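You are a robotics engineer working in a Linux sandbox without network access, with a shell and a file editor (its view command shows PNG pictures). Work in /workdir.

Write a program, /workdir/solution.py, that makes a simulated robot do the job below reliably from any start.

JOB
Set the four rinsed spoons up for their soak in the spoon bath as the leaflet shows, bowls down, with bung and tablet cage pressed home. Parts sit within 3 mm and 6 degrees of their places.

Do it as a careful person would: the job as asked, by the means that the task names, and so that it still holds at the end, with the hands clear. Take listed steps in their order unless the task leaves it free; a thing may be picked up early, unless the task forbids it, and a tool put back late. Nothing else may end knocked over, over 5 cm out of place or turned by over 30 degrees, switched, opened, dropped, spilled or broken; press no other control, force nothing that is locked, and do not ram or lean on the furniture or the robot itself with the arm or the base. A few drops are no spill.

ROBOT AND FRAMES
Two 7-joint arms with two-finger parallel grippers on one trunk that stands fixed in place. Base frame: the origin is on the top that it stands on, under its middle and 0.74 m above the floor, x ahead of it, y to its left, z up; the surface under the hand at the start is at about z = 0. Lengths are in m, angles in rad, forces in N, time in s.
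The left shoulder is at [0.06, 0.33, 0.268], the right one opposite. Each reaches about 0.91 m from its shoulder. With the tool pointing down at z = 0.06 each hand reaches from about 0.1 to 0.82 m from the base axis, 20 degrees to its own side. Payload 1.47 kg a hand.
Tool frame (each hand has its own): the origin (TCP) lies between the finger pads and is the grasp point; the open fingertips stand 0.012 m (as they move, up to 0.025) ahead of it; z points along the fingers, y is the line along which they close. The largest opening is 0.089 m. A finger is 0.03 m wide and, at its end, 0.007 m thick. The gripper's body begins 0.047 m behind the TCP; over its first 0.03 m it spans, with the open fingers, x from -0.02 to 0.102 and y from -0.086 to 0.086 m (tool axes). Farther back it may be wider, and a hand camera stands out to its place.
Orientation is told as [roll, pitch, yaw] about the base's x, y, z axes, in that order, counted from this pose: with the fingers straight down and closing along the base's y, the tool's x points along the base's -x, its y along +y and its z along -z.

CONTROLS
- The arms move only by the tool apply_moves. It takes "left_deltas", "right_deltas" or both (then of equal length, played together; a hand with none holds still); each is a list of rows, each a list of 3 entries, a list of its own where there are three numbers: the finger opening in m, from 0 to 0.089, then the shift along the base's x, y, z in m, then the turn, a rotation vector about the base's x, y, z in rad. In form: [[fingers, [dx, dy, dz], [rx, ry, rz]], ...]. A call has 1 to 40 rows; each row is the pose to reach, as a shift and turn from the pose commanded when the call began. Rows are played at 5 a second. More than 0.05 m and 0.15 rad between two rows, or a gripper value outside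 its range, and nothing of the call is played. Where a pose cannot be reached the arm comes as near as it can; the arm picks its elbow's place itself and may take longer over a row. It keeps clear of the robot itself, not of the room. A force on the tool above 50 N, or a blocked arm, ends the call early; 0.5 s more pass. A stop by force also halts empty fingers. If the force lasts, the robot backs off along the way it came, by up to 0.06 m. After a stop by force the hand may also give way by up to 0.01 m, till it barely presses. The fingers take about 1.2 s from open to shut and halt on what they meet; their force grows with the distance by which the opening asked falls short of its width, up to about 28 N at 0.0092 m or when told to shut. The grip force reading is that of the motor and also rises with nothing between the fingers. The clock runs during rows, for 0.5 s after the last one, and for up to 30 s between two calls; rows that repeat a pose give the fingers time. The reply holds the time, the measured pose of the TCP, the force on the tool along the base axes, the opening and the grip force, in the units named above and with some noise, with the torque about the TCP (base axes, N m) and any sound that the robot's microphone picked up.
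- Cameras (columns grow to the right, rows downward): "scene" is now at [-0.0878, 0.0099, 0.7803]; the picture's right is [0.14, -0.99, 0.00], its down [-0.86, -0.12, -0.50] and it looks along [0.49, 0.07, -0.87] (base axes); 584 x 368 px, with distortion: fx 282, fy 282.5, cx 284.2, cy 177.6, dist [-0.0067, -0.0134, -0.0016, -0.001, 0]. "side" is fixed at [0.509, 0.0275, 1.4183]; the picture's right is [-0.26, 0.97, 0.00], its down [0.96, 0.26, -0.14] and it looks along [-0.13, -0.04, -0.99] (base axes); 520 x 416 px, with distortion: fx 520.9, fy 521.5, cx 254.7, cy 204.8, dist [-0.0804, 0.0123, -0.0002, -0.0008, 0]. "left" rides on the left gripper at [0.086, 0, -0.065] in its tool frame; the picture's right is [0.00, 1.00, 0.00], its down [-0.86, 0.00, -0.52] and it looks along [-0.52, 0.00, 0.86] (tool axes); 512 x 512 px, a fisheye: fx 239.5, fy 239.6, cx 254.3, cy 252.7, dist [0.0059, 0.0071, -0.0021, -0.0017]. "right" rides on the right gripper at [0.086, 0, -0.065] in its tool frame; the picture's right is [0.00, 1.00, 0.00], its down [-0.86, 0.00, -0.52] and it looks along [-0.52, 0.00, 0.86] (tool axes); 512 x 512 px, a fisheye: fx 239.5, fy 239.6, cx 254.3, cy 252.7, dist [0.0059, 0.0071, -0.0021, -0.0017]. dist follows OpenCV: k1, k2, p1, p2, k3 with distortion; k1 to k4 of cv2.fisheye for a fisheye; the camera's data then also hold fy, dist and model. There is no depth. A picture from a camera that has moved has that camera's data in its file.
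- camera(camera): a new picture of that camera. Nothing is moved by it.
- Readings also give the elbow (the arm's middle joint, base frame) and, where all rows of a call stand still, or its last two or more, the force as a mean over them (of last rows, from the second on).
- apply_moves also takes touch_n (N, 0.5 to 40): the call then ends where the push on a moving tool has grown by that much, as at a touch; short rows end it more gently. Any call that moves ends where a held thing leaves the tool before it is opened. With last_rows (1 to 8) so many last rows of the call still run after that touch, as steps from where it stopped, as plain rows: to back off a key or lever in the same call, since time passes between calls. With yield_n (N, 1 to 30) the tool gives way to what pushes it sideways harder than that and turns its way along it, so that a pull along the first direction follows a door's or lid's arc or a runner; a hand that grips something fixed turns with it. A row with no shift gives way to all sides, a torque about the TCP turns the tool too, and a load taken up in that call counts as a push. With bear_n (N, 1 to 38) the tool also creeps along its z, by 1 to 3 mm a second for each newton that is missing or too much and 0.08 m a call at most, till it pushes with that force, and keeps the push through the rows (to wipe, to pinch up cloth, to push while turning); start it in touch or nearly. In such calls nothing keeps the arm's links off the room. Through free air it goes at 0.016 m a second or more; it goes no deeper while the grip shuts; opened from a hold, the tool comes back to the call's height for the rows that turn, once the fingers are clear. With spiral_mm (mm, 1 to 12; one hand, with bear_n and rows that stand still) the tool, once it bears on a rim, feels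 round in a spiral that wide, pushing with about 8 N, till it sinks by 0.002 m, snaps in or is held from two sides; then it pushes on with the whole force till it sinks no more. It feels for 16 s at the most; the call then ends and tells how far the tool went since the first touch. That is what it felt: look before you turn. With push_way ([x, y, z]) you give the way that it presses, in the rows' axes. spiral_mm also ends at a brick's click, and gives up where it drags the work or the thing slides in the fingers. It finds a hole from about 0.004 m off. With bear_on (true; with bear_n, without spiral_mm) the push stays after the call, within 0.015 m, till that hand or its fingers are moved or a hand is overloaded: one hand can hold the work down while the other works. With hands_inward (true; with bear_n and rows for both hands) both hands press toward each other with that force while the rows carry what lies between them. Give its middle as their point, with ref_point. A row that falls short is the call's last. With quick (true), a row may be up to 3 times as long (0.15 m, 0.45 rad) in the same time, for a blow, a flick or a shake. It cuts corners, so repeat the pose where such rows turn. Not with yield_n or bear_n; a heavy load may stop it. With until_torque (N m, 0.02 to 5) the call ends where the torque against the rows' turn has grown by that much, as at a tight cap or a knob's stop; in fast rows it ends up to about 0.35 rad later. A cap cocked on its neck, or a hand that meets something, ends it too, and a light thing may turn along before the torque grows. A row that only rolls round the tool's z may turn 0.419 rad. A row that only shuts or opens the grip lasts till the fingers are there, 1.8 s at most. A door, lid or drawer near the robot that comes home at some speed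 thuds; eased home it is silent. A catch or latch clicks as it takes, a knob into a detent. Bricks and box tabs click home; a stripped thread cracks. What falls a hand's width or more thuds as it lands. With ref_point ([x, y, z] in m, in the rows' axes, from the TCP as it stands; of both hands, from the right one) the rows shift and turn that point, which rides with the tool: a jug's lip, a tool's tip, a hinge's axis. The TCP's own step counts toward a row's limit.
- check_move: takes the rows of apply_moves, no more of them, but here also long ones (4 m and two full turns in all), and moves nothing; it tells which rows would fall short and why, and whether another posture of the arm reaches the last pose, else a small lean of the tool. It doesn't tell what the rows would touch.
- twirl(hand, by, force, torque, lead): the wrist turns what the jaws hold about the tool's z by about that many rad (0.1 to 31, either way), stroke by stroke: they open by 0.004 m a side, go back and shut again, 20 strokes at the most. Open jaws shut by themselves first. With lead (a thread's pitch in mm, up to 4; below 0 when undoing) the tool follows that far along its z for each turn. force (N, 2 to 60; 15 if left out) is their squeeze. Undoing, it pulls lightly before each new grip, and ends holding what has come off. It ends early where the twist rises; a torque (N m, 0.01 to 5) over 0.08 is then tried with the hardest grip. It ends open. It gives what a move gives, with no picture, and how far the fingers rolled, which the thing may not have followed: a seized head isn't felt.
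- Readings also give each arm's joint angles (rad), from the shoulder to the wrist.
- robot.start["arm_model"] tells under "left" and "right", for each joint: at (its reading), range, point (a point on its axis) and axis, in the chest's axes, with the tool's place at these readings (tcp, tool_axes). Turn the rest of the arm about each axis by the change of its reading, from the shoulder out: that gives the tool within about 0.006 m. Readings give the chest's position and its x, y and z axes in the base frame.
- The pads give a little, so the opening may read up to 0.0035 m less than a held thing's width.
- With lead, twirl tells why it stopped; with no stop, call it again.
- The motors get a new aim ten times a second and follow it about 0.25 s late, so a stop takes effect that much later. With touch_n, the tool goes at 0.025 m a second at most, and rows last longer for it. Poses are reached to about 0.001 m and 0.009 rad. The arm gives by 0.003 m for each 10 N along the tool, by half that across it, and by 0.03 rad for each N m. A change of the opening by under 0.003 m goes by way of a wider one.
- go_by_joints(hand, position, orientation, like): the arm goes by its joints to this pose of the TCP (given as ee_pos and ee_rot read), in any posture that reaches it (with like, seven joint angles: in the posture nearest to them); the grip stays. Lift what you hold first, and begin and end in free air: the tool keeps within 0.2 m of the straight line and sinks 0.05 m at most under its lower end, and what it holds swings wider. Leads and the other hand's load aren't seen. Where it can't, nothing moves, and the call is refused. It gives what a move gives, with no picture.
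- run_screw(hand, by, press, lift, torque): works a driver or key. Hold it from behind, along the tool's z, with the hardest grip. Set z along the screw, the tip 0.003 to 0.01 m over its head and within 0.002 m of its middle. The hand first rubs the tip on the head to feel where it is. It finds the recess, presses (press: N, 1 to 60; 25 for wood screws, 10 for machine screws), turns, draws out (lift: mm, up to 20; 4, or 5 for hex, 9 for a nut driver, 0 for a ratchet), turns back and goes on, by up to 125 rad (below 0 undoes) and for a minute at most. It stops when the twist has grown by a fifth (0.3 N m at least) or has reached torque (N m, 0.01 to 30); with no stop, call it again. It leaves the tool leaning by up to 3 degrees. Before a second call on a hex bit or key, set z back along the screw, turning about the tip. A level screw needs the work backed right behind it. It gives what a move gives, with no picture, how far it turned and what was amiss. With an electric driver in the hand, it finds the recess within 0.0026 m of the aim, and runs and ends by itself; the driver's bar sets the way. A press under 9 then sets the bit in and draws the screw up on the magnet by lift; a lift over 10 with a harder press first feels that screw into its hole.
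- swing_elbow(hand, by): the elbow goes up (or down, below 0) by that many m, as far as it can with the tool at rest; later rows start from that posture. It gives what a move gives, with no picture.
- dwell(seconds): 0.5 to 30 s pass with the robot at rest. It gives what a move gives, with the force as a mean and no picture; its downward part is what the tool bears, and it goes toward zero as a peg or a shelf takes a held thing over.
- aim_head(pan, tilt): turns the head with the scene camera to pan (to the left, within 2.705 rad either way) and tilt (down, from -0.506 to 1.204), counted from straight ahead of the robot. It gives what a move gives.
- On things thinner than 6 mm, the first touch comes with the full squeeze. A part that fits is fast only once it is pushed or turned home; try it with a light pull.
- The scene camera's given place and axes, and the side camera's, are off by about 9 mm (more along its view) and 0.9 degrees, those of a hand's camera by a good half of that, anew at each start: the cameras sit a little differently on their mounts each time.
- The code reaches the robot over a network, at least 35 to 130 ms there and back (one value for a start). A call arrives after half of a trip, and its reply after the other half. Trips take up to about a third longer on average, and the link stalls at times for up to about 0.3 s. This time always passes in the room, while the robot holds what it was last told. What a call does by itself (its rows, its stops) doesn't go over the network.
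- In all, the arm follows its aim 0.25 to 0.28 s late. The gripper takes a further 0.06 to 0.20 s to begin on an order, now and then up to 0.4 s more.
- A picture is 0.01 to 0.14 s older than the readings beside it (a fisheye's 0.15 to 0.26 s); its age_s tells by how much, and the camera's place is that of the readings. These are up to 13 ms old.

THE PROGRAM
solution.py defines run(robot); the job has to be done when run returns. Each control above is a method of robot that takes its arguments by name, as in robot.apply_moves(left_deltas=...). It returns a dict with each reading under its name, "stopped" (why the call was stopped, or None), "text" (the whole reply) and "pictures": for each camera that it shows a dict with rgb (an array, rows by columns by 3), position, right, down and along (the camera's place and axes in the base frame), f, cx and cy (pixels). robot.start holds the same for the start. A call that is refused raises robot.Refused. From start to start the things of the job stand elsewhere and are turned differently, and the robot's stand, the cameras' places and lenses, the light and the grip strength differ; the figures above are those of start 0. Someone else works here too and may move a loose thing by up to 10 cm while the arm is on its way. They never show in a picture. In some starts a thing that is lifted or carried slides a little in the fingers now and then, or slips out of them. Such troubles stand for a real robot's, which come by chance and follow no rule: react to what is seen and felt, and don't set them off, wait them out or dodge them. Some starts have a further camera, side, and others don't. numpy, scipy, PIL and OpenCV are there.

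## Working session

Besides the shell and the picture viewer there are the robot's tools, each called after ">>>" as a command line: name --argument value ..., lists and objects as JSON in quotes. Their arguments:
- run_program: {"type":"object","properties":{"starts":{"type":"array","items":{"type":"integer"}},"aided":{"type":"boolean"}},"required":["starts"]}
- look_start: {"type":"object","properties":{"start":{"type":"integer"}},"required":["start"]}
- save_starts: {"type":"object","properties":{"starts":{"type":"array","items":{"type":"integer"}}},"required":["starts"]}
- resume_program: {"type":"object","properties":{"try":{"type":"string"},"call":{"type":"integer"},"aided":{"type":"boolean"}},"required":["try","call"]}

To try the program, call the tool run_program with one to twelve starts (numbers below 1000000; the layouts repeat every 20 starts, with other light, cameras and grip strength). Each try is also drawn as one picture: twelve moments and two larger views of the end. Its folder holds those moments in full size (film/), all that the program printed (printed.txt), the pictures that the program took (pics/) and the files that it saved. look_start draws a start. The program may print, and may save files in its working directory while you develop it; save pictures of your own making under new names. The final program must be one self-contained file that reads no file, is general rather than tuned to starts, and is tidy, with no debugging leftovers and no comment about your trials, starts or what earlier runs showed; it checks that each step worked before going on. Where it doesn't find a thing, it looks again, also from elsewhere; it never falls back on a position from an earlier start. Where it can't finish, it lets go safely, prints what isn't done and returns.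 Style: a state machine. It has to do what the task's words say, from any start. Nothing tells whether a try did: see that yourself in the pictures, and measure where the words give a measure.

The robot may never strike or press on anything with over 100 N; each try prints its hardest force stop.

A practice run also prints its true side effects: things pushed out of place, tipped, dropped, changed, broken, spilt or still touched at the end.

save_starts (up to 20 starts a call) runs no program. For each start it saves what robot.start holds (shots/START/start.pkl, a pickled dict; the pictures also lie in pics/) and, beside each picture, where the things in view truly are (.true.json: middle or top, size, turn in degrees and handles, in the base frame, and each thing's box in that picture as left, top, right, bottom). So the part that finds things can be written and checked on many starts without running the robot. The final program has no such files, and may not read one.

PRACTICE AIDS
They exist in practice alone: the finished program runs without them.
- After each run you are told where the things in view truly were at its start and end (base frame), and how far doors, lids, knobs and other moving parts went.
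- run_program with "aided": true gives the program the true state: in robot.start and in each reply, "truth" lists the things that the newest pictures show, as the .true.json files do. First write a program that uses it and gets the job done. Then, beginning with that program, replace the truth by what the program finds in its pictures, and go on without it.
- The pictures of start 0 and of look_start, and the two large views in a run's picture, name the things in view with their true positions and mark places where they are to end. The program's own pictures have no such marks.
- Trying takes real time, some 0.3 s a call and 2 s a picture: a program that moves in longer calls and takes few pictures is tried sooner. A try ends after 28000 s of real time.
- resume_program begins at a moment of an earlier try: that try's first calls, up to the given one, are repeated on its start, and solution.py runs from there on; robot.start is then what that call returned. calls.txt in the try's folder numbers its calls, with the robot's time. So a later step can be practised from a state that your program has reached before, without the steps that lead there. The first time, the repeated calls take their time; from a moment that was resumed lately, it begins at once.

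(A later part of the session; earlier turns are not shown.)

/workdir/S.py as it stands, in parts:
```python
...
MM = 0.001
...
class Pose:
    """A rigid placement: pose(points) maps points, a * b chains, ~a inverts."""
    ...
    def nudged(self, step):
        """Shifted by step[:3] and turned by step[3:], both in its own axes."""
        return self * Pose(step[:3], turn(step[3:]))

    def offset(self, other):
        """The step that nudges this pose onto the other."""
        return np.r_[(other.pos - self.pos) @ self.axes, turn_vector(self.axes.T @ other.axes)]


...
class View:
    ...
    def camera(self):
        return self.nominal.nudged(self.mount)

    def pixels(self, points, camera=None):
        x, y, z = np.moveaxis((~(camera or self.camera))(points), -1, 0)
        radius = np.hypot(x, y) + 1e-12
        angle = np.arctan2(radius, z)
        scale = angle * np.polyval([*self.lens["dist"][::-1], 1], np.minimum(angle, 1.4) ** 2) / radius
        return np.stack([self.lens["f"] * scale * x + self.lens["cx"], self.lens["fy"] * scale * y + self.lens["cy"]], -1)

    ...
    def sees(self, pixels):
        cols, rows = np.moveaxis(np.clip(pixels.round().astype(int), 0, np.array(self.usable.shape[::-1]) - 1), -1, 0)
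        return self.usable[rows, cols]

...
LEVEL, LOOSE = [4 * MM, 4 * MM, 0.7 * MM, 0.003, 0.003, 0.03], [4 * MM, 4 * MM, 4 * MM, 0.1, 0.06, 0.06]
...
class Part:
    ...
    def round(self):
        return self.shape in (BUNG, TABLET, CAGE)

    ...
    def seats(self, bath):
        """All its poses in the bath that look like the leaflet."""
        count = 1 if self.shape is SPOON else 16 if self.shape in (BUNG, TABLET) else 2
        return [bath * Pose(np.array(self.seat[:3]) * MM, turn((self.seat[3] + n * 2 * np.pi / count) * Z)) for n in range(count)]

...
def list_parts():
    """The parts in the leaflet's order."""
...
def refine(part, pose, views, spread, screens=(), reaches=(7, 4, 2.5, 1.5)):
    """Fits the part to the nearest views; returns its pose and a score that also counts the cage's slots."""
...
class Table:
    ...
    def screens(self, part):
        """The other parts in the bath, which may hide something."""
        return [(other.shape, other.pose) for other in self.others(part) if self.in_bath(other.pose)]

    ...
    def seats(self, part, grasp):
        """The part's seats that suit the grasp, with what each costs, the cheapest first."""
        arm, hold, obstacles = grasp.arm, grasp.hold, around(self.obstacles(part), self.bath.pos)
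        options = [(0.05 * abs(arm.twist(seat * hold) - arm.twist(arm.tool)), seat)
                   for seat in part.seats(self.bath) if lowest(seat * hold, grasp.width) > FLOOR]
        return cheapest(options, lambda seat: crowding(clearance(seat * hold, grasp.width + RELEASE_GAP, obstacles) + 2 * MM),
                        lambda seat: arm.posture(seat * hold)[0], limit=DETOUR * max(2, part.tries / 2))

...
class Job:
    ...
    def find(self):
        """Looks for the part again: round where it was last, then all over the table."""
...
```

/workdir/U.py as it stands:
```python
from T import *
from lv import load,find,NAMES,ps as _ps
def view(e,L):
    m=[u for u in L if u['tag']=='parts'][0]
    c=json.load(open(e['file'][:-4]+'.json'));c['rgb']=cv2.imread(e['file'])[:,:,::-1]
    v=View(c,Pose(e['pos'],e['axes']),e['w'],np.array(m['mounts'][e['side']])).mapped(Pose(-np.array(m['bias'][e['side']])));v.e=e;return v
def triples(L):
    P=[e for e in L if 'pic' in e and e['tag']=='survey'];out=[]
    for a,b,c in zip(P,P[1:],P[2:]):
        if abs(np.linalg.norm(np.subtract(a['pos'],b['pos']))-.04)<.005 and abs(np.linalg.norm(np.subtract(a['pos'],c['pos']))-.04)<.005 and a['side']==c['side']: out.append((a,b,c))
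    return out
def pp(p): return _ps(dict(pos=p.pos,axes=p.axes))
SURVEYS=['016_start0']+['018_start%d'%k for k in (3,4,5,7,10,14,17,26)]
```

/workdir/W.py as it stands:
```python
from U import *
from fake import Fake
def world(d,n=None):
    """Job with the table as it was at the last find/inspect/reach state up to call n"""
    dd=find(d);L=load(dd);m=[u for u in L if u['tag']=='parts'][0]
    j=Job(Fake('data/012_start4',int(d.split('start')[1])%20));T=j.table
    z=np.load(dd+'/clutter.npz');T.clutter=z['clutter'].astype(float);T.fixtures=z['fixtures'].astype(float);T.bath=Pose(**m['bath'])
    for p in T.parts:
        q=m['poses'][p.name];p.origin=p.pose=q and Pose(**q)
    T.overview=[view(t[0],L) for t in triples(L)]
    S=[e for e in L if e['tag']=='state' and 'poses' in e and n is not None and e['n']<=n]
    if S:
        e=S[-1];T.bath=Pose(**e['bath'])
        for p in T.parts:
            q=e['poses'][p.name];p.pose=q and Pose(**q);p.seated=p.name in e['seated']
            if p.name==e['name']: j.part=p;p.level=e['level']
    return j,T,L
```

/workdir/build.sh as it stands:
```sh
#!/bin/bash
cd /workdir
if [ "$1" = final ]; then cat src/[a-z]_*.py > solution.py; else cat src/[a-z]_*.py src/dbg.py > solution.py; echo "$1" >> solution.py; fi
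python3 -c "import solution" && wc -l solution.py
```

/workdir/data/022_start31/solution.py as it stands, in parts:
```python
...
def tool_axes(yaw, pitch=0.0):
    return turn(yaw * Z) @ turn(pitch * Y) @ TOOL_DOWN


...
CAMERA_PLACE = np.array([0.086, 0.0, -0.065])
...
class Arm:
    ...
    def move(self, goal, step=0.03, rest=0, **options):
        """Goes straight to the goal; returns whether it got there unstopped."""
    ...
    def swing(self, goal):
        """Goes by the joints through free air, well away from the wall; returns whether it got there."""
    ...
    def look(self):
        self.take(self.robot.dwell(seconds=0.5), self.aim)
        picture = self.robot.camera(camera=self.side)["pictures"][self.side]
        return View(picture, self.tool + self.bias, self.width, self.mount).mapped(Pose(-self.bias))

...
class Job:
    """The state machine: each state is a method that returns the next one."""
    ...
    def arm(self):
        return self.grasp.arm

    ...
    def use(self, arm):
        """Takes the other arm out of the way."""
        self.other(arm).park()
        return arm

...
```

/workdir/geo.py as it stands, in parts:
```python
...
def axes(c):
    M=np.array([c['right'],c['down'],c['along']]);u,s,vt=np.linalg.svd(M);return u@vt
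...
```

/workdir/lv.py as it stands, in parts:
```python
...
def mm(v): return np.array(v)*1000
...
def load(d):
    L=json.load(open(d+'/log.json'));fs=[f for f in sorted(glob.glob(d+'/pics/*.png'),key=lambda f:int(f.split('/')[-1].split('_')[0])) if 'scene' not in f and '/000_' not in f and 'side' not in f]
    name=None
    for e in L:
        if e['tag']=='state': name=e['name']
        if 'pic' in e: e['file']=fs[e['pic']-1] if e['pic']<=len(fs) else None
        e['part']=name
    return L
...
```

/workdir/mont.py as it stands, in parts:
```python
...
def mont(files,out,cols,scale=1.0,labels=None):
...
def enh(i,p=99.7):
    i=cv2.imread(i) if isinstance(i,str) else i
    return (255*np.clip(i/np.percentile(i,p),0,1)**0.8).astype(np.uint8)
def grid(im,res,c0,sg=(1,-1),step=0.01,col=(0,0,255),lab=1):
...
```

```bash
cd /workdir && cat > tmp_a.py <<'E'
from U import *
from mont import mont,grid
def rect(vs,f,U,V):
    g=np.array([[f(u,v) for u in U] for v in V])*MM;acc=0;wt=0
    for v,bath,w in vs:
        px=v.pixels(bath(g));ok=v.sees(px)[...,None]*w
        im=cv2.remap(v.rgb[:,:,::-1].astype(np.float32)/v.grey[::-1].astype(np.float32),px.astype(np.float32),None,cv2.INTER_CUBIC)
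        acc=acc+im/np.median(im)*ok;wt=wt+ok
    im=acc/np.maximum(wt,1e-6);lo,hi=np.percentile(im,[0.5,99.7]);return (255*np.clip((im-lo)/(hi-lo),0,1)).astype(np.uint8)
C=[]
for r in [f'022_start{k}' for k in (31,32,33,36,38,40,41,42,46,48,55)]:
    L=load(find(r));m=[u for u in L if u['tag']=='parts'][0];bath=Pose(**m['bath'])
    for i,e in enumerate(L):
        if 'pic' in e and e['tag'] in('align','release') and e['part'] in('bung','tablet','tablet cage') and L[i+1]['tag']=='track_bath':
            v=view(e,L);b=Pose(**L[i+1]['bath'])
            for sx in(1,-1):
                bb=b if sx==1 else Pose(b.pos,b.axes@np.diag([-1,1,1]))
                p=bb(np.array([[0.096,y,z] for y in(-.027,-.007) for z in (.028,.05)]));eye=(~bb)(v.camera.pos)
                if v.sees(v.pixels(p)).all(): C.append((v,bb,eye*1000))
print(len(C))
side=[c for c in C if c[2][0]<60 and np.linalg.norm(c[2]-[96,-17,40])<175];print(len(side),np.round([c[2] for c in side[:12]]))
ims=[]
U=np.arange(-32,-2,0.08);V=np.arange(58,24,-0.08)
for x in(93,94.5,96,97.5):
    im=rect([(v,b,1) for v,b,e in side],lambda u,w:[x,u,w],U,V);ims.append(grid(im,0.00008,(-0.017,0.041),step=0.005))
top=[c for c in C if c[2][0]<110 and np.linalg.norm(c[2]-[96,-17,40])<150];print(len(top))
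V=np.arange(114,80,-0.08)
for z in(44,46,48,50):
    im=rect([(v,b,1) for v,b,e in top],lambda u,w:[w,u,z],U,V);ims.append(grid(im,0.00008,(-0.017,0.097),step=0.005))
mont(ims,'pics/a.png',4)
E
python3 tmp_a.py
```

```text
141
28 [[ -8. -84. 125.]
 [ 44.   6. 194.]
 [ 46.   6. 145.]
 [ 43.  -4. 190.]
 [ 42.   7. 188.]
 [-41.   7. 140.]
 [ 36.  26. 187.]
 [ 41. -22. 179.]
 [-39. -20. 131.]
 [ 32. -35. 178.]
 [ 30.   2. 174.]
 [-31.   2. 129.]]
5
```

View /workdir/pics/a.png

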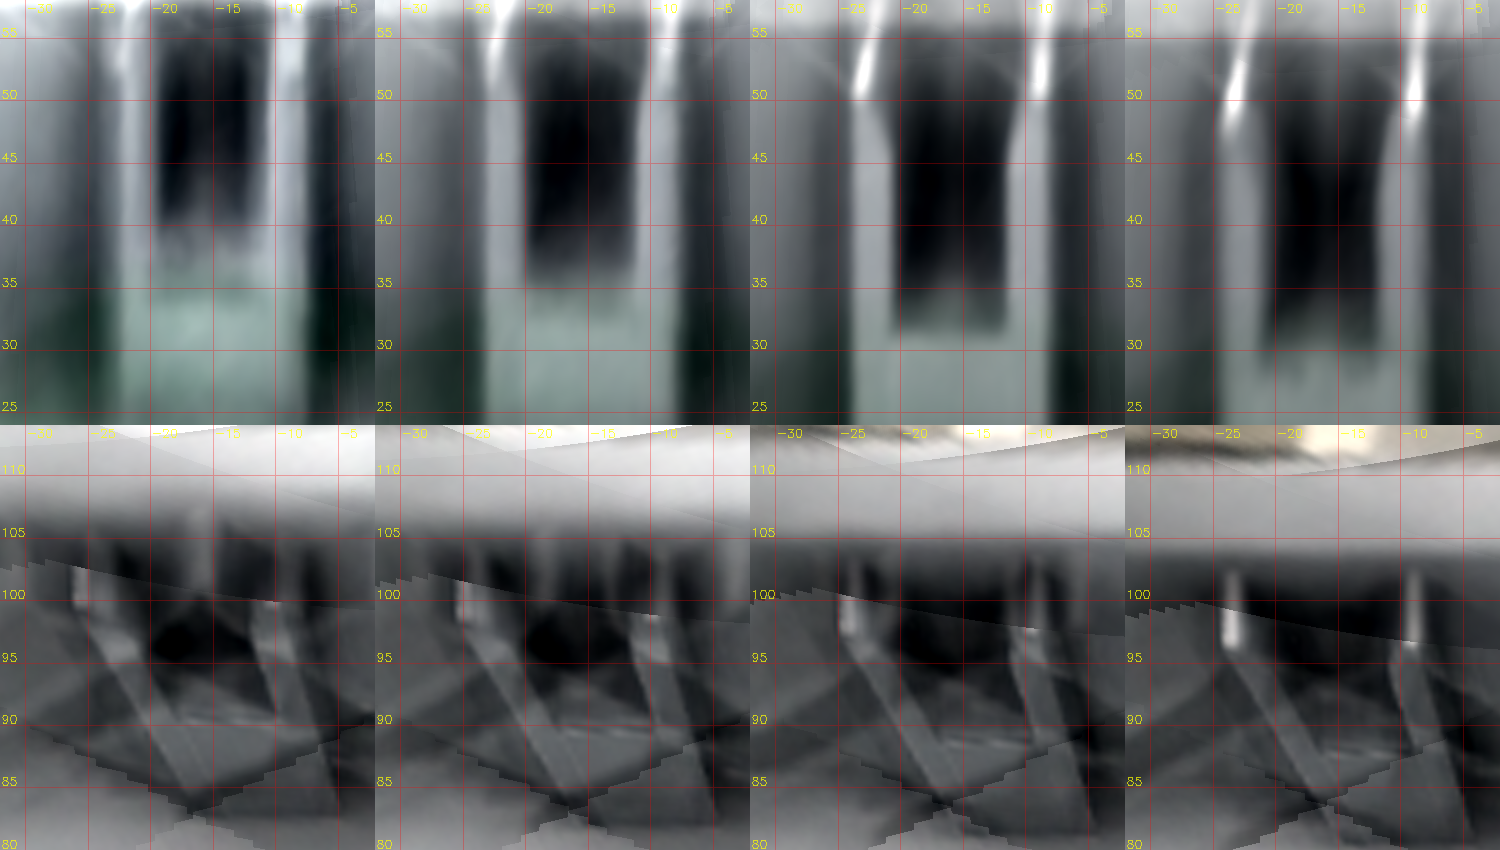

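```bash
cd /workdir && python3 - <<'E'
import re
s=open('tmp_a.py').read()
head=s[:s.index('C=[]')]
exec(head)
VS=[]
for r in [f'022_start{k}' for k in (31,32,33,36,38,40,41,42,46,48,55)]:
    L=load(find(r))
    for i,e in enumerate(L):
        if 'pic' in e and e['tag'] in('align','release') and e['part'] in('bung','tablet','tablet cage') and L[i+1]['tag']=='track_bath':
            VS.append((view(e,L),Pose(**L[i+1]['bath'])))
ims=[]
for sx in(1,-1):
  for yc in(34,-16,-66):
    C=[]
    for v,b in VS:
        bb=b if sx==1 else Pose(b.pos,b.axes@np.diag([-1,1,1]))
        p=bb(np.array([[96,y,z] for y in(yc-10,yc+10) for z in (28,50)])*MM);eye=(~bb)(v.camera.pos)*1000
        if v.sees(v.pixels(p)).all() and eye[0]<60 and np.linalg.norm(eye-[96,yc,40])<200: C.append((v,bb,1))
    print(sx,yc,len(C))
    U=np.arange(yc-15,yc+15,0.08);V=np.arange(56,2,-0.12)
    im=rect(C,lambda u,w:[96.2,u,w],U,V)
    pr=im[int((56-42)/.12):int((56-36)/.12)].mean((0,2));g=np.abs(np.gradient(cv2.GaussianBlur(pr[None],(0,0),3)[0]))
    pk=[i for i in range(1,len(g)-1) if g[i]>g[i-1] and g[i]>=g[i+1] and g[i]>0.25*g.max()];print(np.round(U[pk],1))
    ims.append(im)
mont(ims,'pics/a.png',3,0.7)
E
```

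```text
1 34 14
[23.  31.3 37.3 40.  43.6]
1 -16 21
[-23.8 -20.6 -11.4  -8.1]
1 -66 16
[-72.4 -69.2 -63.2 -60. ]
-1 34 19
[23.  25.4 28.3 31.  37.2 39.9 43.5 47.6]
-1 -16 25
[-24.  -20.7 -11.6  -7.8]
-1 -66 13
[-72.7 -69.3 -63.3 -60. ]
```

View /workdir/pics/a.png

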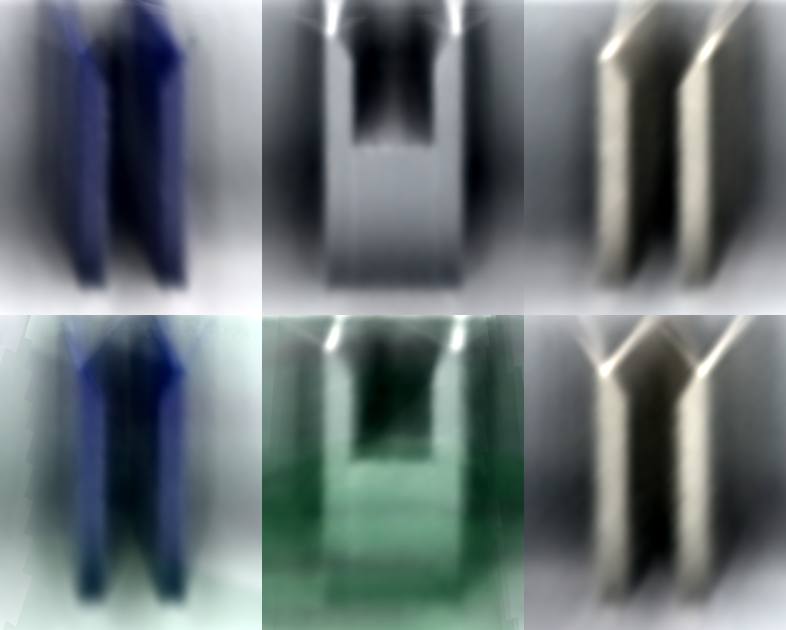

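```bash
cd /workdir && cat > t_bar.py <<'E'
from W import *
for r in sys.argv[1:]:
    j,T,L=world(r,10**6);bar=T.parts[-1];bar.seat=(0,-16,31,0)
    for i,e in enumerate(L):
        if e['tag']=='refine' and e['name']=='weight bar':
            st=[k for k in range(i) if L[k]['tag']=='state'][-1]
            if L[st]['state'] not in('release','inspect'): continue
            V=[view(u,L) for u in L[st:i] if 'pic' in u];T.bath=Pose(**[u for u in L[:i] if u['tag']=='track_bath'][-1]['bath'])
            seat=bar.seats(T.bath)[0];out=[]
            for end in(0,1,-1):
                g=seat.nudged([end*0.005,0,abs(end)*0.008,0,-end*0.135,0])
                p,s=refine(bar,g,V,LEVEL,T.screens(bar));out.append(f"{s:.2f} {mm(g.offset(p)[:3])}")
            print(r[-2:],L[st]['state'],L[st]['n'],*out,sep='  ')
E
grep -n "^def mm\|import" T.py S.py | head; sed -i '1a from lv import mm' t_bar.py; python3 t_bar.py 022_start{42,46,31,32,41,48,49,55,40,33,38}
```

```text
T.py:1:import sys,os,json,glob,time,pickle,numpy as np,cv2
T.py:5:from S import *
T.py:6:from dat import pics
T.py:7:from mont import mont,enh,grid
S.py:2:import copy
S.py:3:import heapq
S.py:4:import itertools
S.py:5:from dataclasses import dataclass, field, replace
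S.py:7:import cv2
S.py:8:import numpy as np
42  release  579  0.51 [ 0.4 -1.7  0.2]  0.29 [-1.7 -1.8  0. ]  0.56 [-3.3 -1.8  0.1]
42  inspect  584  0.29 [-2.  -0.3  0.4]  0.20 [-3.  -0.7 -0.4]  0.41 [-4.2 -1.8  0.6]
46  release  558  0.54 [ 1.9 -1.2  0.1]  0.17 [-0.1 -1.2  0. ]  0.55 [-1.3 -1.1  0.2]
46  inspect  563  0.22 [-1.   0.2  0.8]  0.17 [-1.4 -0.2 -0.1]  0.35 [-2.8 -1.1  1.1]
31  release  616  0.57 [ 0.3 -0.5 -0.4]  0.43 [-2.3 -0.2 -0.2]  0.25 [ 5.1 -0.1 -0.1]
31  inspect  621  0.40 [ 0.9 -0.5 -0.3]  0.23 [-2.  -1.3 -0.6]  0.28 [ 3.  -1.2 -0.8]
32  release  576  0.60 [-0.7 -0.6 -0.3]  0.40 [-2.3 -0.7 -0.3]  0.26 [ 4.3 -0.3 -0.4]
32  inspect  581  0.24 [ 0.3 -0.6 -0.1]  0.19 [ 0.4 -0.7 -1.3]  0.26 [ 1.3 -0.7 -1.1]
41  release  474  0.57 [ 0.5 -1.8  0. ]  0.54 [ 4.7 -1.8 -0.2]  0.33 [ 2.7 -1.7 -0.1]
41  inspect  479  0.22 [ 1.1 -3.2  0.1]  0.46 [ 5.1 -2.2 -0.7]  0.19 [ 2.9 -2.   0. ]
41  release  526  0.49 [-1.1 -0.  -0.4]  0.44 [-2.9  0.  -0.2]  0.28 [ 4.3  0.  -0.1]
41  inspect  531  0.45 [-0.9 -0.8 -0.9]  0.32 [-2.8  0.2 -1.2]  0.24 [ 2.5  0.5 -0.5]
48  release  450  0.55 [-0.6 -0.6 -0.3]  0.37 [-2.4 -0.5 -0.2]  0.28 [ 4.1 -0.4 -0.1]
48  inspect  455  0.43 [-0.9 -1.2 -0.9]  0.28 [-3.3 -0.5 -1.4]  0.26 [ 1.8 -0.3 -1. ]
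49  release  524  0.59 [-0.7 -0.3 -0.5]  0.51 [-2.4 -0.2 -0.1]  0.37 [ 4.  -0.3 -0.3]
49  inspect  529  0.35 [-0.7 -0.8 -0.6]  0.22 [-2.8  0.2 -0.3]  0.29 [-1.5  0.4 -0.4]
55  release  591  0.54 [-1.3 -0.8 -0.4]  0.45 [-2.9 -0.8 -0.1]  0.26 [ 4.2 -0.9 -0.5]
55  inspect  596  0.38 [-1.1 -1.1 -0.8]  0.21 [-0.7 -0.4 -1.1]  0.24 [ 1.2 -0.4 -1.1]
40  release  498  0.52 [ 2.6 -0.5 -0.2]  0.51 [-2.7 -0.6 -0.1]  0.35 [-0.4 -0.7 -0. ]
40  release  534  0.41 [ 0.7 -0.1 -0.2]  0.39 [-2.4 -0.1 -0.1]  0.27 [-0.  -0.2 -0.2]
40  inspect  539  0.16 [ 4.3 -1.9  1.2]  0.14 [-0.2  0.1 -0.3]  0.13 [-0.5 -1.2  0.6]
40  release  590  0.46 [ 2.2 -0.  -0.1]  0.40 [-2.2 -0.1 -0.1]  0.28 [-0.6 -0.2 -0.3]
40  inspect  595  0.17 [ 4.4 -1.9  1.3]  0.17 [-4.1  0.1 -0.2]  0.25 [-5.2 -1.3  0.8]
40  release  850  0.68 [ 0.2 -0.8 -0.4]  0.28 [-4.9 -0.9 -0.3]  0.51 [ 2.5 -1.  -0.3]
40  inspect  855  0.28 [ 0.9 -0.9  0.5]  0.22 [-0.7 -0.6 -0.4]  0.14 [ 3.5 -0.6 -1. ]
33  release  1183  0.49 [ 2.6 -0.5 -0.2]  0.45 [-2.7 -0.7 -0. ]  0.33 [-1.1 -0.5 -0.2]
33  release  1218  0.45 [-0.6  0.2 -0.2]  0.39 [-2.6  0.5 -0.1]  0.19 [ 1.6  0.3 -0.3]
33  inspect  1223  0.19 [ 5.6 -0.8  1.3]  0.21 [-4.9 -0.8 -0.9]  0.20 [-4.8 -0.2  1.3]
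33  release  1270  0.36 [ 5.6 -1.8 -0. ]  0.19 [-4.1 -1.7 -0.2]  0.36 [-3.  -1.7 -0.2]
33  release  1305  0.33 [ 3.3 -1.9 -0.1]  0.19 [-4.1 -1.8 -0.2]  0.32 [ 2.2 -1.8 -0.2]
33  release  1941  0.61 [ 1.5 -0.9 -0.1]  0.20 [-0.8 -0.9 -0.1]  0.55 [-4.4 -0.8  0. ]
33  inspect  1946  0.18 [ 0.6 -1.6  1. ]  0.25 [-3.9 -1.5 -0.9]  0.25 [-3.7 -1.1  1. ]
33  release  2000  0.58 [ 0.4 -0.5 -0.4]  0.36 [-4.7 -0.4 -0.1]  0.55 [ 3.  -0.4 -0.2]
33  inspect  2005  0.25 [ 1.6 -0.5  1. ]  0.23 [ 0.3 -0.3 -0.6]  0.18 [ 0.6 -0.3 -0.7]
38  release  698  0.52 [-2.4 -1.1 -0.1]  0.25 [ 2.6 -1.  -0.2]  0.45 [ 2.7 -0.7 -0.1]
38  inspect  703  0.22 [1.9 0.2 1.2]  0.30 [ 3.3 -0.4  1.4]  0.16 [1.6 0.1 0.2]
38  release  1213  0.65 [-1.1  0.   0. ]  0.28 [-3.1 -0.  -0.2]  0.48 [ 2.3  0.2 -0.1]
38  inspect  1218  0.39 [-0.3  0.   0. ]  0.22 [-0.7 -1.  -0.3]  0.25 [ 0.3 -1.5 -0.1]
38  release  1781  0.50 [-1.9 -0.4 -0.1]  0.31 [-4.  -0.4 -0.4]  0.50 [ 2.4 -0.4 -0.1]
38  inspect  1786  0.41 [ 0.8  0.1 -0.2]  0.23 [-1.8 -0.8 -0.4]  0.26 [ 1.  -1.3 -0.2]
```

```bash
cd /workdir && cat > t_home.py <<'E'
from W import *
from lv import mm
P={p.name:p for p in list_parts()};R={}
for r in sys.argv[1:]:
    L=load(find(r));m=[u for u in L if u['tag']=='parts'][0];h0=None
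    for i,e in enumerate(L):
        if e['tag']=='state' and e['state']=='carry' and [u for u in L[:i] if u['tag']=='state'][-1]['state']!='missed': h0=Pose(**e['held'])
        if e['tag']=='state' and e['state']=='release':
            c=[u for u in L[:i] if u['tag']=='call'][-1];seat=Pose(**e['bath'])*Pose(**e['seat']);z=c['pos'][2]-m['bias'][c['side']][2]
            R.setdefault(e['name'].split()[-1],[]).append(f"{r[-2:]}:{(z-(seat*~Pose(**e['held'])).pos[2])*1000:.1f}/{(z-(seat*~h0).pos[2])*1000:.1f}")
        if e['tag']=='refine' and 'spoon' in e['name'] and [u for u in L[:i] if u['tag']=='state'][-1]['state'] in('inspect','release'):
            o=Pose(**e['was']).offset(Pose(**e['pose']))
            R.setdefault('offs',[]).append(o)
            if np.linalg.norm(o[:3])>2.3e-3 or e['score']<.4: R.setdefault('bad',[]).append(f"\n{r[-2:]} {e['name']} n{[u for u in L[:i] if u['tag']=='state'][-1]['n']} {mm(o[:3])} {e['score']:.2f}")
o=np.array(R.pop('offs'))*1000;print('spoon offs mean',o.mean(0),'sd',o.std(0))
for k,v in R.items(): print(k,*v)
E
python3 t_home.py 022_start{31,32,33,36,38,40,41,42,46,48,49,55}
```

```text
spoon offs mean [-0.4  0.2 -0.   0.   0.8  0.2] sd [0.8 0.8 0.5 0.3 1.  6.4]
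bung 31:-1.3/-1.3 32:-0.3/-0.2 33:-0.7/-0.6 36:-0.5/-0.4 38:-0.4/1.7 40:-1.0/-1.1 41:-1.6/-1.5 42:-0.5/-0.8 46:-0.4/-0.3 48:-0.8/-0.3 49:-0.7/-0.5 55:-1.2/-1.0
tablet 31:0.1/-0.1 32:0.0/-0.2 33:-0.0/-0.3 36:0.4/0.1 38:1.5/1.1 40:0.3/0.1 41:0.3/0.1 42:0.2/-0.1 46:0.4/0.2 48:0.6/0.5 49:0.6/0.6 55:0.5/0.1
cage 31:-0.0/0.1 32:-0.4/5.0 33:-0.6/-0.9 36:0.2/-0.1 38:-0.1/-0.2 40:0.3/0.3 41:-0.4/-0.3 42:-0.1/-0.1 46:-0.1/-0.1 48:-0.4/-0.5 49:-0.7/-0.6 55:-0.2/-0.4
comb 31:-0.1/-0.5 31:0.2/0.1 32:0.6/0.6 32:0.5/0.4 33:-1.0/-1.1 33:0.3/0.1 36:0.6/0.5 36:0.4/0.1 38:0.4/0.4 38:0.7/2.8 40:0.2/0.2 40:0.5/0.1 41:0.1/-0.3 41:0.4/0.1 42:0.6/0.2 42:1.0/0.9 46:-0.1/-0.4 46:0.3/-0.1 48:0.1/-0.5 48:0.5/0.2 49:0.0/-0.3 49:0.2/-0.2 55:1.2/0.9 55:0.2/-0.3
spoon 31:1.1/0.8 31:0.2/0.0 31:0.5/0.7 31:0.4/0.7 32:1.3/1.4 32:0.4/1.2 32:-0.2/-0.4 32:1.2/1.4 33:1.4/0.8 33:-0.5/-0.1 33:1.1/1.2 33:-0.9/-1.1 33:0.3/-0.1 33:-0.3/-1.2 33:0.4/0.0 36:-1.1/3.0 36:-0.1/-0.6 36:0.2/-0.1 36:0.8/0.3 36:0.3/0.3 36:-0.2/-0.4 38:1.3/1.1 38:0.4/-0.5 38:0.3/-0.3 38:0.6/0.2 38:2.9/2.9 38:1.3/1.3 40:1.3/0.8 40:-0.3/-0.4 40:-0.6/-0.4 40:0.4/0.6 40:1.2/0.3 41:0.8/0.7 41:-0.2/-0.7 41:0.4/-0.9 41:0.9/0.1 42:0.9/0.8 42:1.1/0.7 42:0.2/0.5 42:1.0/0.6 46:-0.1/-0.5 46:-0.9/-1.0 46:0.6/-0.2 46:-0.5/-0.6 48:-1.1/-1.1 48:0.7/-0.1 48:1.1/0.6 48:0.8/-0.0 49:1.2/1.0 49:0.1/0.3 49:0.4/0.3 49:0.7/0.2 55:-0.2/-0.8 55:-0.9/-0.9 55:-0.9/-1.0 55:-0.2/-0.2
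bar 31:0.0/-0.5 32:-0.5/-0.9 33:7.7/7.3 33:-0.4/-0.4 33:-5.0/1.0 33:1.3/1.2 33:7.9/7.7 33:-5.3/4.9 36:7.8/8.0 36:7.9/7.8 36:2.5/2.6 36:0.0/0.4 36:-1.6/-1.4 36:-6.3/0.8 36:1.4/1.4 38:7.6/8.1 38:0.3/3.9 38:3.7/3.1 40:7.8/7.5 40:-1.7/0.3 40:0.4/0.4 40:2.2/1.7 41:7.3/7.7 41:-4.0/-3.8 42:7.3/7.1 46:7.2/6.9 48:-0.7/-0.9 49:2.2/1.5 55:-1.5/-1.8
bad 
33 first brown spoon n715 [0.1 2.9 1.2] 0.34 
33 red spoon n1223 [ 0.6  2.3 -0.1] 0.75 
33 second brown spoon n1392 [-2.9 -1.  -0.3] 0.67 
33 red spoon n1392 [-4.8 -2.7 -0.5] 0.79 
36 red spoon n777 [ 1.4  2.2 -0.2] 0.70 
36 red spoon n1308 [ 1.4  2.2 -0.1] 0.73 
36 second brown spoon n1414 [-1.   2.1  0.2] 0.66 
38 red spoon n703 [-2.4  2.2 -0.1] 0.74 
38 white spoon n885 [-2.2  0.5  1.1] 0.74 
38 white spoon n993 [-2.1  0.6  0.8] 0.71 
38 first brown spoon n993 [-0.7  2.2 -0.5] 0.73 
38 white spoon n1077 [-2.1 -0.1  1.1] 0.73 
38 white spoon n1218 [-2.2 -0.2  1.4] 0.69 
40 red spoon n595 [ 3.   1.3 -0.3] 0.76
```

```bash
cd /workdir && ls start0 start0/pics shots/0 shots/0/pics; cat runs/022_start42/printed.txt | head; python3 -c "
import json
d=json.load(open('shots/0/pics/000_side.true.json'));print(type(d));print(str(d)[:1500])"
```

```text
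shots/0:
pics
start.pkl

shots/0/pics:
000_left.json
000_left.png
000_left.true.json
000_right.json
000_right.png
000_right.true.json
000_scene.json
000_scene.png
000_scene.true.json
000_side.json
000_side.png
000_side.true.json

start0:
pics

start0/pics:
000_left.json
000_left.png
000_right.json
000_right.png
000_scene.json
000_scene.png
000_side.json
000_side.png
Done: all parts are in the bath.
<class 'dict'>
{'time_s': 0.0, 'things': [{'name': 'spoon bath', 'centre': [0.282, 0.022, 0.026], 'size': [0.21, 0.214, 0.052], 'yaw': -107.0, 'tilt': 0, 'foot_top_z': [0.0, 0.052], 'box': [222, 140, 331, 248]}, {'name': 'sterilising tablet', 'centre': [0.466, -0.031, 0.007], 'size': [0.023, 0.023, 0.013], 'yaw': -120.0, 'tilt': 0, 'foot_top_z': [0.0, 0.013], 'box': [237, 252, 245, 260]}, {'name': 'blue comb', 'centre': [0.334, 0.18, 0.021], 'size': [0.202, 0.005, 0.034], 'yaw': 0.0, 'tilt': 0, 'foot_top_z': [0.004, 0.038], 'box': [319, 191, 339, 264]}, {'name': 'white comb', 'centre': [0.334, 0.225, 0.021], 'size': [0.202, 0.005, 0.034], 'yaw': 0.0, 'tilt': 0, 'foot_top_z': [0.004, 0.038], 'box': [335, 195, 355, 269]}, {'name': 'steel weight bar', 'centre': [0.367, 0.308, 0.019], 'size': [0.202, 0.008, 0.038], 'yaw': -15.0, 'tilt': 0, 'foot_top_z': [0.0, 0.038], 'box': [351, 219, 389, 285]}, {'name': 'white dosing spoon', 'centre': [0.334, -0.207, 0.034], 'size': [0.19, 0.039, 0.022], 'yaw': 0.0, 'tilt': 180, 'foot_top_z': [0.023, 0.045], 'box': [175, 210, 191, 226]}, {'name': 'brown dosing spoon', 'centre': [0.334, -0.317, 0.034], 'size': [0.19, 0.039, 0.022], 'yaw': 0.0, 'tilt': 180, 'foot_top_z': [0.023, 0.045], 'box': [137, 158, 159, 216]}, {'name': 'brown dosing spoon', 'centre': [0.334, -0.152, 0.034], 'size': [0.19, 0.039, 0.022], 'yaw': 0.0, 'tilt': 180, 'foot_top_z':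 [0.023, 0.045], 'box': [195, 164, 222, 231]}, {'name': 'red dosing spoon', 'centre': [0.334, -0.262, 0.034], 'size'
```

View /workdir/runs/022_start42/film.png

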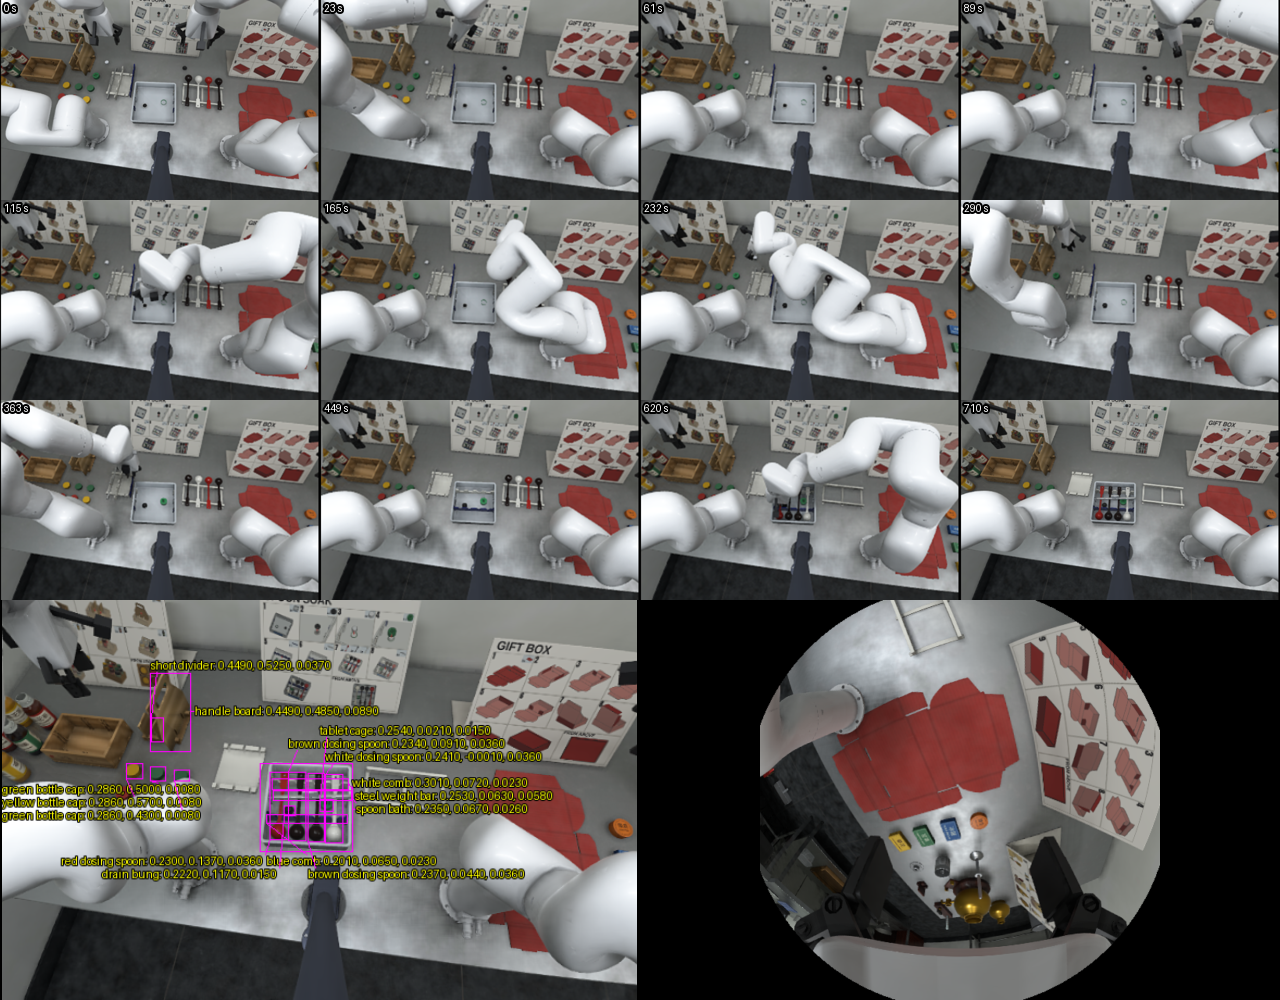

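```bash
cd /workdir && ls -t pics | head -80 | tr '\n' ' '; echo; ls data | head -20 | tr '\n' ' '; grep -ln -i "leaf" *.py
```

```text
a.png b.png m_scene.png m2.png m1.png 
010_start2 011_start10 011_start14 011_start17 011_start4 011_start5 011_start6 011_start7 012_start4 016_start0 018_start10 018_start14 018_start17 018_start26 018_start3 018_start4 018_start5 018_start7 020_start14 020_start17 S.py
solution.py
```

```bash
cd /workdir && python3 -c "
import json
for k in ('side','scene'):
  print([t for t in json.load(open(f'shots/0/pics/000_{k}.true.json'))['things'] if 'soak' in t['name']])"
cat src/[a-z]_*.py > solution.py; cat >> solution.py <<'E'


def run(robot):
    job = Job(robot); arm = job.use(job.arms[0])
    axes = tool_axes(np.pi, 0.9)
    def at(eye): return Pose(np.array(eye) - axes @ CAMERA_PLACE, axes)
    print(arm.swing(at([0.46, 0.04, 0.3])))
    for eye in ([0.52, 0.04, 0.2], [0.53, 0.04, 0.15], [0.53, 0.01, 0.15], [0.545, 0.02, 0.14], [0.545, 0.04, 0.14], [0.545, 0.06, 0.14]):
        print(arm.move(at(eye), 0.01, touch_n=5)); arm.look()
    arm.move(at([0.46, 0.04, 0.3]))
E
```

```text
[]
[]
```

>>> run_program --starts '[0]' --aided true

```text
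start 0: the program ran to its end; ended at 31 s after 21 calls; force stops 0; side effects: none; picture: runs/023_start0/film.png
truly, at the start (base frame, m): spoon bath middle [0.282, 0.022, 0.026], turned -107.0 degrees; sterilising tablet middle [0.466, -0.031, 0.007], turned -120.0 degrees; blue comb middle [0.334, 0.18, 0.021], turned 0.0 degrees; white comb middle [0.334, 0.225, 0.021], turned 0.0 degrees; steel weight bar middle [0.367, 0.308, 0.019], turned -15.0 degrees; white dosing spoon middle [0.334, -0.207, 0.034], turned 0.0 degrees; brown dosing spoon middle [0.334, -0.317, 0.034], turned 0.0 degrees; brown dosing spoon middle [0.334, -0.152, 0.034], turned 0.0 degrees; red dosing spoon middle [0.334, -0.262, 0.034], turned 0.0 degrees; drain bung middle [0.515, -0.161, 0.008], turned 136.0 degrees; tablet cage middle [0.591, 0.338, 0.009], turned 83.0 degrees; handle board middle [0.449, 0.435, 0.089], turned 0.0 degrees; short divider middle [0.449, 0.475, 0.037], turned 0.0 degrees; short divider middle [0.449, 0.515, 0.037], turned 0.0 degrees; green bottle cap middle [0.286, 0.38, 0.008], turned 90.0 degrees; green bottle cap middle [0.286, 0.45, 0.008], turned 90.0 degrees
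truly, at the end (base frame, m): spoon bath middle [0.282, 0.022, 0.026], turned -107.0 degrees; sterilising tablet middle [0.466, -0.031, 0.007], turned -120.0 degrees; blue comb middle [0.334, 0.18, 0.021], turned 0.0 degrees; white comb middle [0.334, 0.225, 0.021], turned 0.0 degrees; steel weight bar middle [0.367, 0.308, 0.019], turned -15.0 degrees; white dosing spoon middle [0.334, -0.207, 0.034], turned 0.0 degrees; brown dosing spoon middle [0.334, -0.317, 0.034], turned 0.0 degrees; brown dosing spoon middle [0.334, -0.152, 0.034], turned 0.0 degrees; red dosing spoon middle [0.334, -0.262, 0.034], turned 0.0 degrees; drain bung middle [0.515, -0.161, 0.008], turned 136.0 degrees; tablet cage middle [0.591, 0.338, 0.009], turned 83.0 degrees; spoon soak leaflet middle [0.669, 0.04, 0.133], turned -93.0 degrees; red gift box left lid wing middle [0.32, -0.455, 0.002], turned to 0.0 degrees (shut 90.0, open 0.0); red gift box lid middle [0.317, -0.57, 0.002], turned to -0.0 degrees (shut 90.0, open 0.0); red gift box left back ear middle [0.228, -0.444, 0.002], turned to 0.0 degrees (shut 90.0, open 0.0); red gift box back wall middle [0.228, -0.57, 0.002], turned to -0.0 degrees (shut 90.0, open 0.0)
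truly, parts that move: red gift box left lid wing turns from 90 (shut) to 0 (open) degrees: 0 at the start, 0 to 0 on the way, 0 at the end; red gift box lid turns from 90 (shut) to 0 (open) degrees: -0 at the start, -0 to -0 on the way, -0 at the end; red gift box left back ear turns from 90 (shut) to 0 (open) degrees: 0 at the start, 0 to 0 on the way, 0 at the end; red gift box back wall turns from 90 (shut) to 0 (open) degrees: -0 at the start, -0 to -0 on the way, -0 at the end
True
True
True
True
True
True
True
```

```bash
cd /workdir && ./build.sh; cp -r runs/023_start0 data/; ls data/023_start0/pics | grep png | tr '\n' ' '; python3 - <<'E'
from mont import *
import glob
fs=[f for f in sorted(glob.glob('data/023_start0/pics/*left.png')) if '000_' not in f]
mont([enh(f) for f in (fs[0],fs[4])],'pics/a.png',2,1.5)
E
```

```text
1735 solution.py
000_left.png 000_right.png 000_scene.png 000_side.png 007_left.png 010_left.png 014_left.png 017_left.png 021_left.png 024_left.png 
```

View /workdir/pics/a.png

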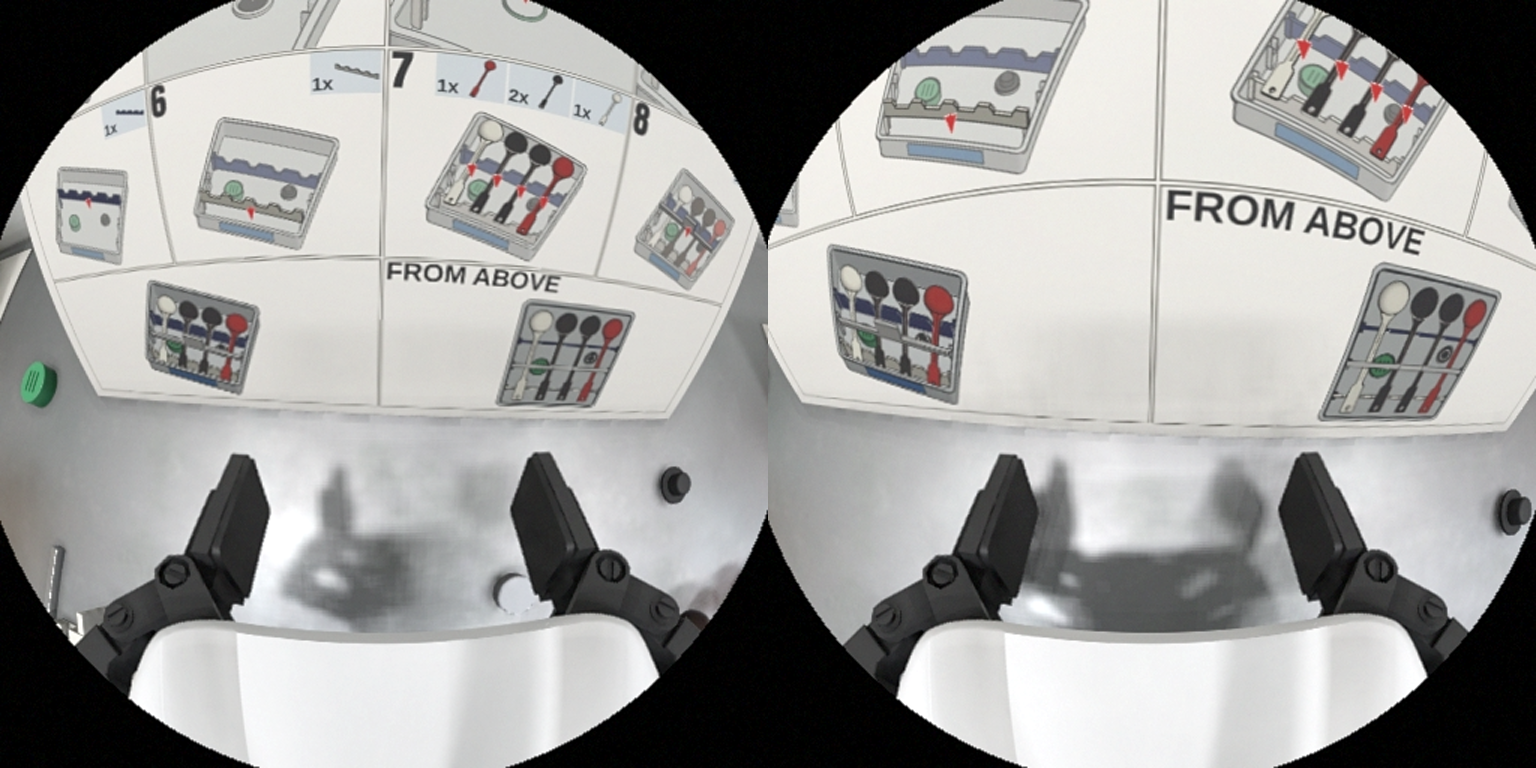

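```bash
cd /workdir && cat src/[a-z]_*.py > solution.py; cat >> solution.py <<'E'


def run(robot):
    job = Job(robot); arm = job.use(job.arms[1])
    axes = tool_axes(-np.pi + 0.001, 0.8)
    def at(eye): return Pose(np.array(eye) - axes @ CAMERA_PLACE, axes)
    print(arm.swing(at([0.46, -0.1, 0.3])), arm.move(at([0.54, -0.07, 0.18])))
    for eye in ([0.565, -0.07, 0.14], [0.57, -0.06, 0.138], [0.575, -0.075, 0.138], [0.575, -0.055, 0.136], [0.578, -0.065, 0.136], [0.57, -0.085, 0.137]):
        print(arm.move(at(eye), 0.01, touch_n=3)); arm.look()
    arm.move(at([0.46, -0.1, 0.3]))
    raise SystemExit
E
```

```text
(no output)
```

>>> run_program --starts '[0]' --aided true

```text
start 0: the program ran to its end; ended at 27 s after 22 calls; force stops 0; side effects: none; picture: runs/024_start0/film.png
truly, at the start (base frame, m): spoon bath middle [0.282, 0.022, 0.026], turned -107.0 degrees; sterilising tablet middle [0.466, -0.031, 0.007], turned -120.0 degrees; blue comb middle [0.334, 0.18, 0.021], turned 0.0 degrees; white comb middle [0.334, 0.225, 0.021], turned 0.0 degrees; steel weight bar middle [0.367, 0.308, 0.019], turned -15.0 degrees; white dosing spoon middle [0.334, -0.207, 0.034], turned 0.0 degrees; brown dosing spoon middle [0.334, -0.317, 0.034], turned 0.0 degrees; brown dosing spoon middle [0.334, -0.152, 0.034], turned 0.0 degrees; red dosing spoon middle [0.334, -0.262, 0.034], turned 0.0 degrees; drain bung middle [0.515, -0.161, 0.008], turned 136.0 degrees; tablet cage middle [0.591, 0.338, 0.009], turned 83.0 degrees; handle board middle [0.449, 0.435, 0.089], turned 0.0 degrees; short divider middle [0.449, 0.475, 0.037], turned 0.0 degrees; short divider middle [0.449, 0.515, 0.037], turned 0.0 degrees; green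 bottle cap middle [0.286, 0.38, 0.008], turned 90.0 degrees; green bottle cap middle [0.286, 0.45, 0.008], turned 90.0 degrees
truly, at the end (base frame, m): spoon bath middle [0.282, 0.022, 0.026], turned -107.0 degrees; sterilising tablet middle [0.466, -0.031, 0.007], turned -120.0 degrees; blue comb middle [0.334, 0.18, 0.021], turned 0.0 degrees; white comb middle [0.334, 0.225, 0.021], turned 0.0 degrees; steel weight bar middle [0.367, 0.308, 0.019], turned -15.0 degrees; white dosing spoon middle [0.334, -0.207, 0.034], turned 0.0 degrees; brown dosing spoon middle [0.334, -0.317, 0.034], turned 0.0 degrees; brown dosing spoon middle [0.334, -0.152, 0.034], turned 0.0 degrees; red dosing spoon middle [0.334, -0.262, 0.034], turned 0.0 degrees; drain bung middle [0.515, -0.161, 0.008], turned 136.0 degrees; tablet cage middle [0.591, 0.338, 0.009], turned 83.0 degrees; spoon soak leaflet middle [0.671, 0.04, 0.133], turned -92.0 degrees; handle board middle [0.449, 0.435, 0.089], turned 0.0 degrees; yellow bottle cap middle [0.286, 0.52, 0.008], turned 90.0 degrees; green bottle cap middle [0.286, 0.45, 0.008], turned 90.0 degrees; short divider middle [0.449, 0.515, 0.037], turned 0.0 degrees
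True True
True
True
True
True
True
True
```

```bash
cd /workdir && ./build.sh; cp -r runs/024_start0 data/; python3 - <<'E'
from mont import *
import glob
fs=[f for f in sorted(glob.glob('data/024_start0/pics/*right.png')) if '000_' not in f];print(fs)
mont([enh(cv2.imread(fs[4])[100:320,130:390])],'pics/a.png',1,4)
E
```

```text
1735 solution.py
['data/024_start0/pics/008_right.png', 'data/024_start0/pics/011_right.png', 'data/024_start0/pics/014_right.png', 'data/024_start0/pics/018_right.png', 'data/024_start0/pics/021_right.png', 'data/024_start0/pics/025_right.png']
```

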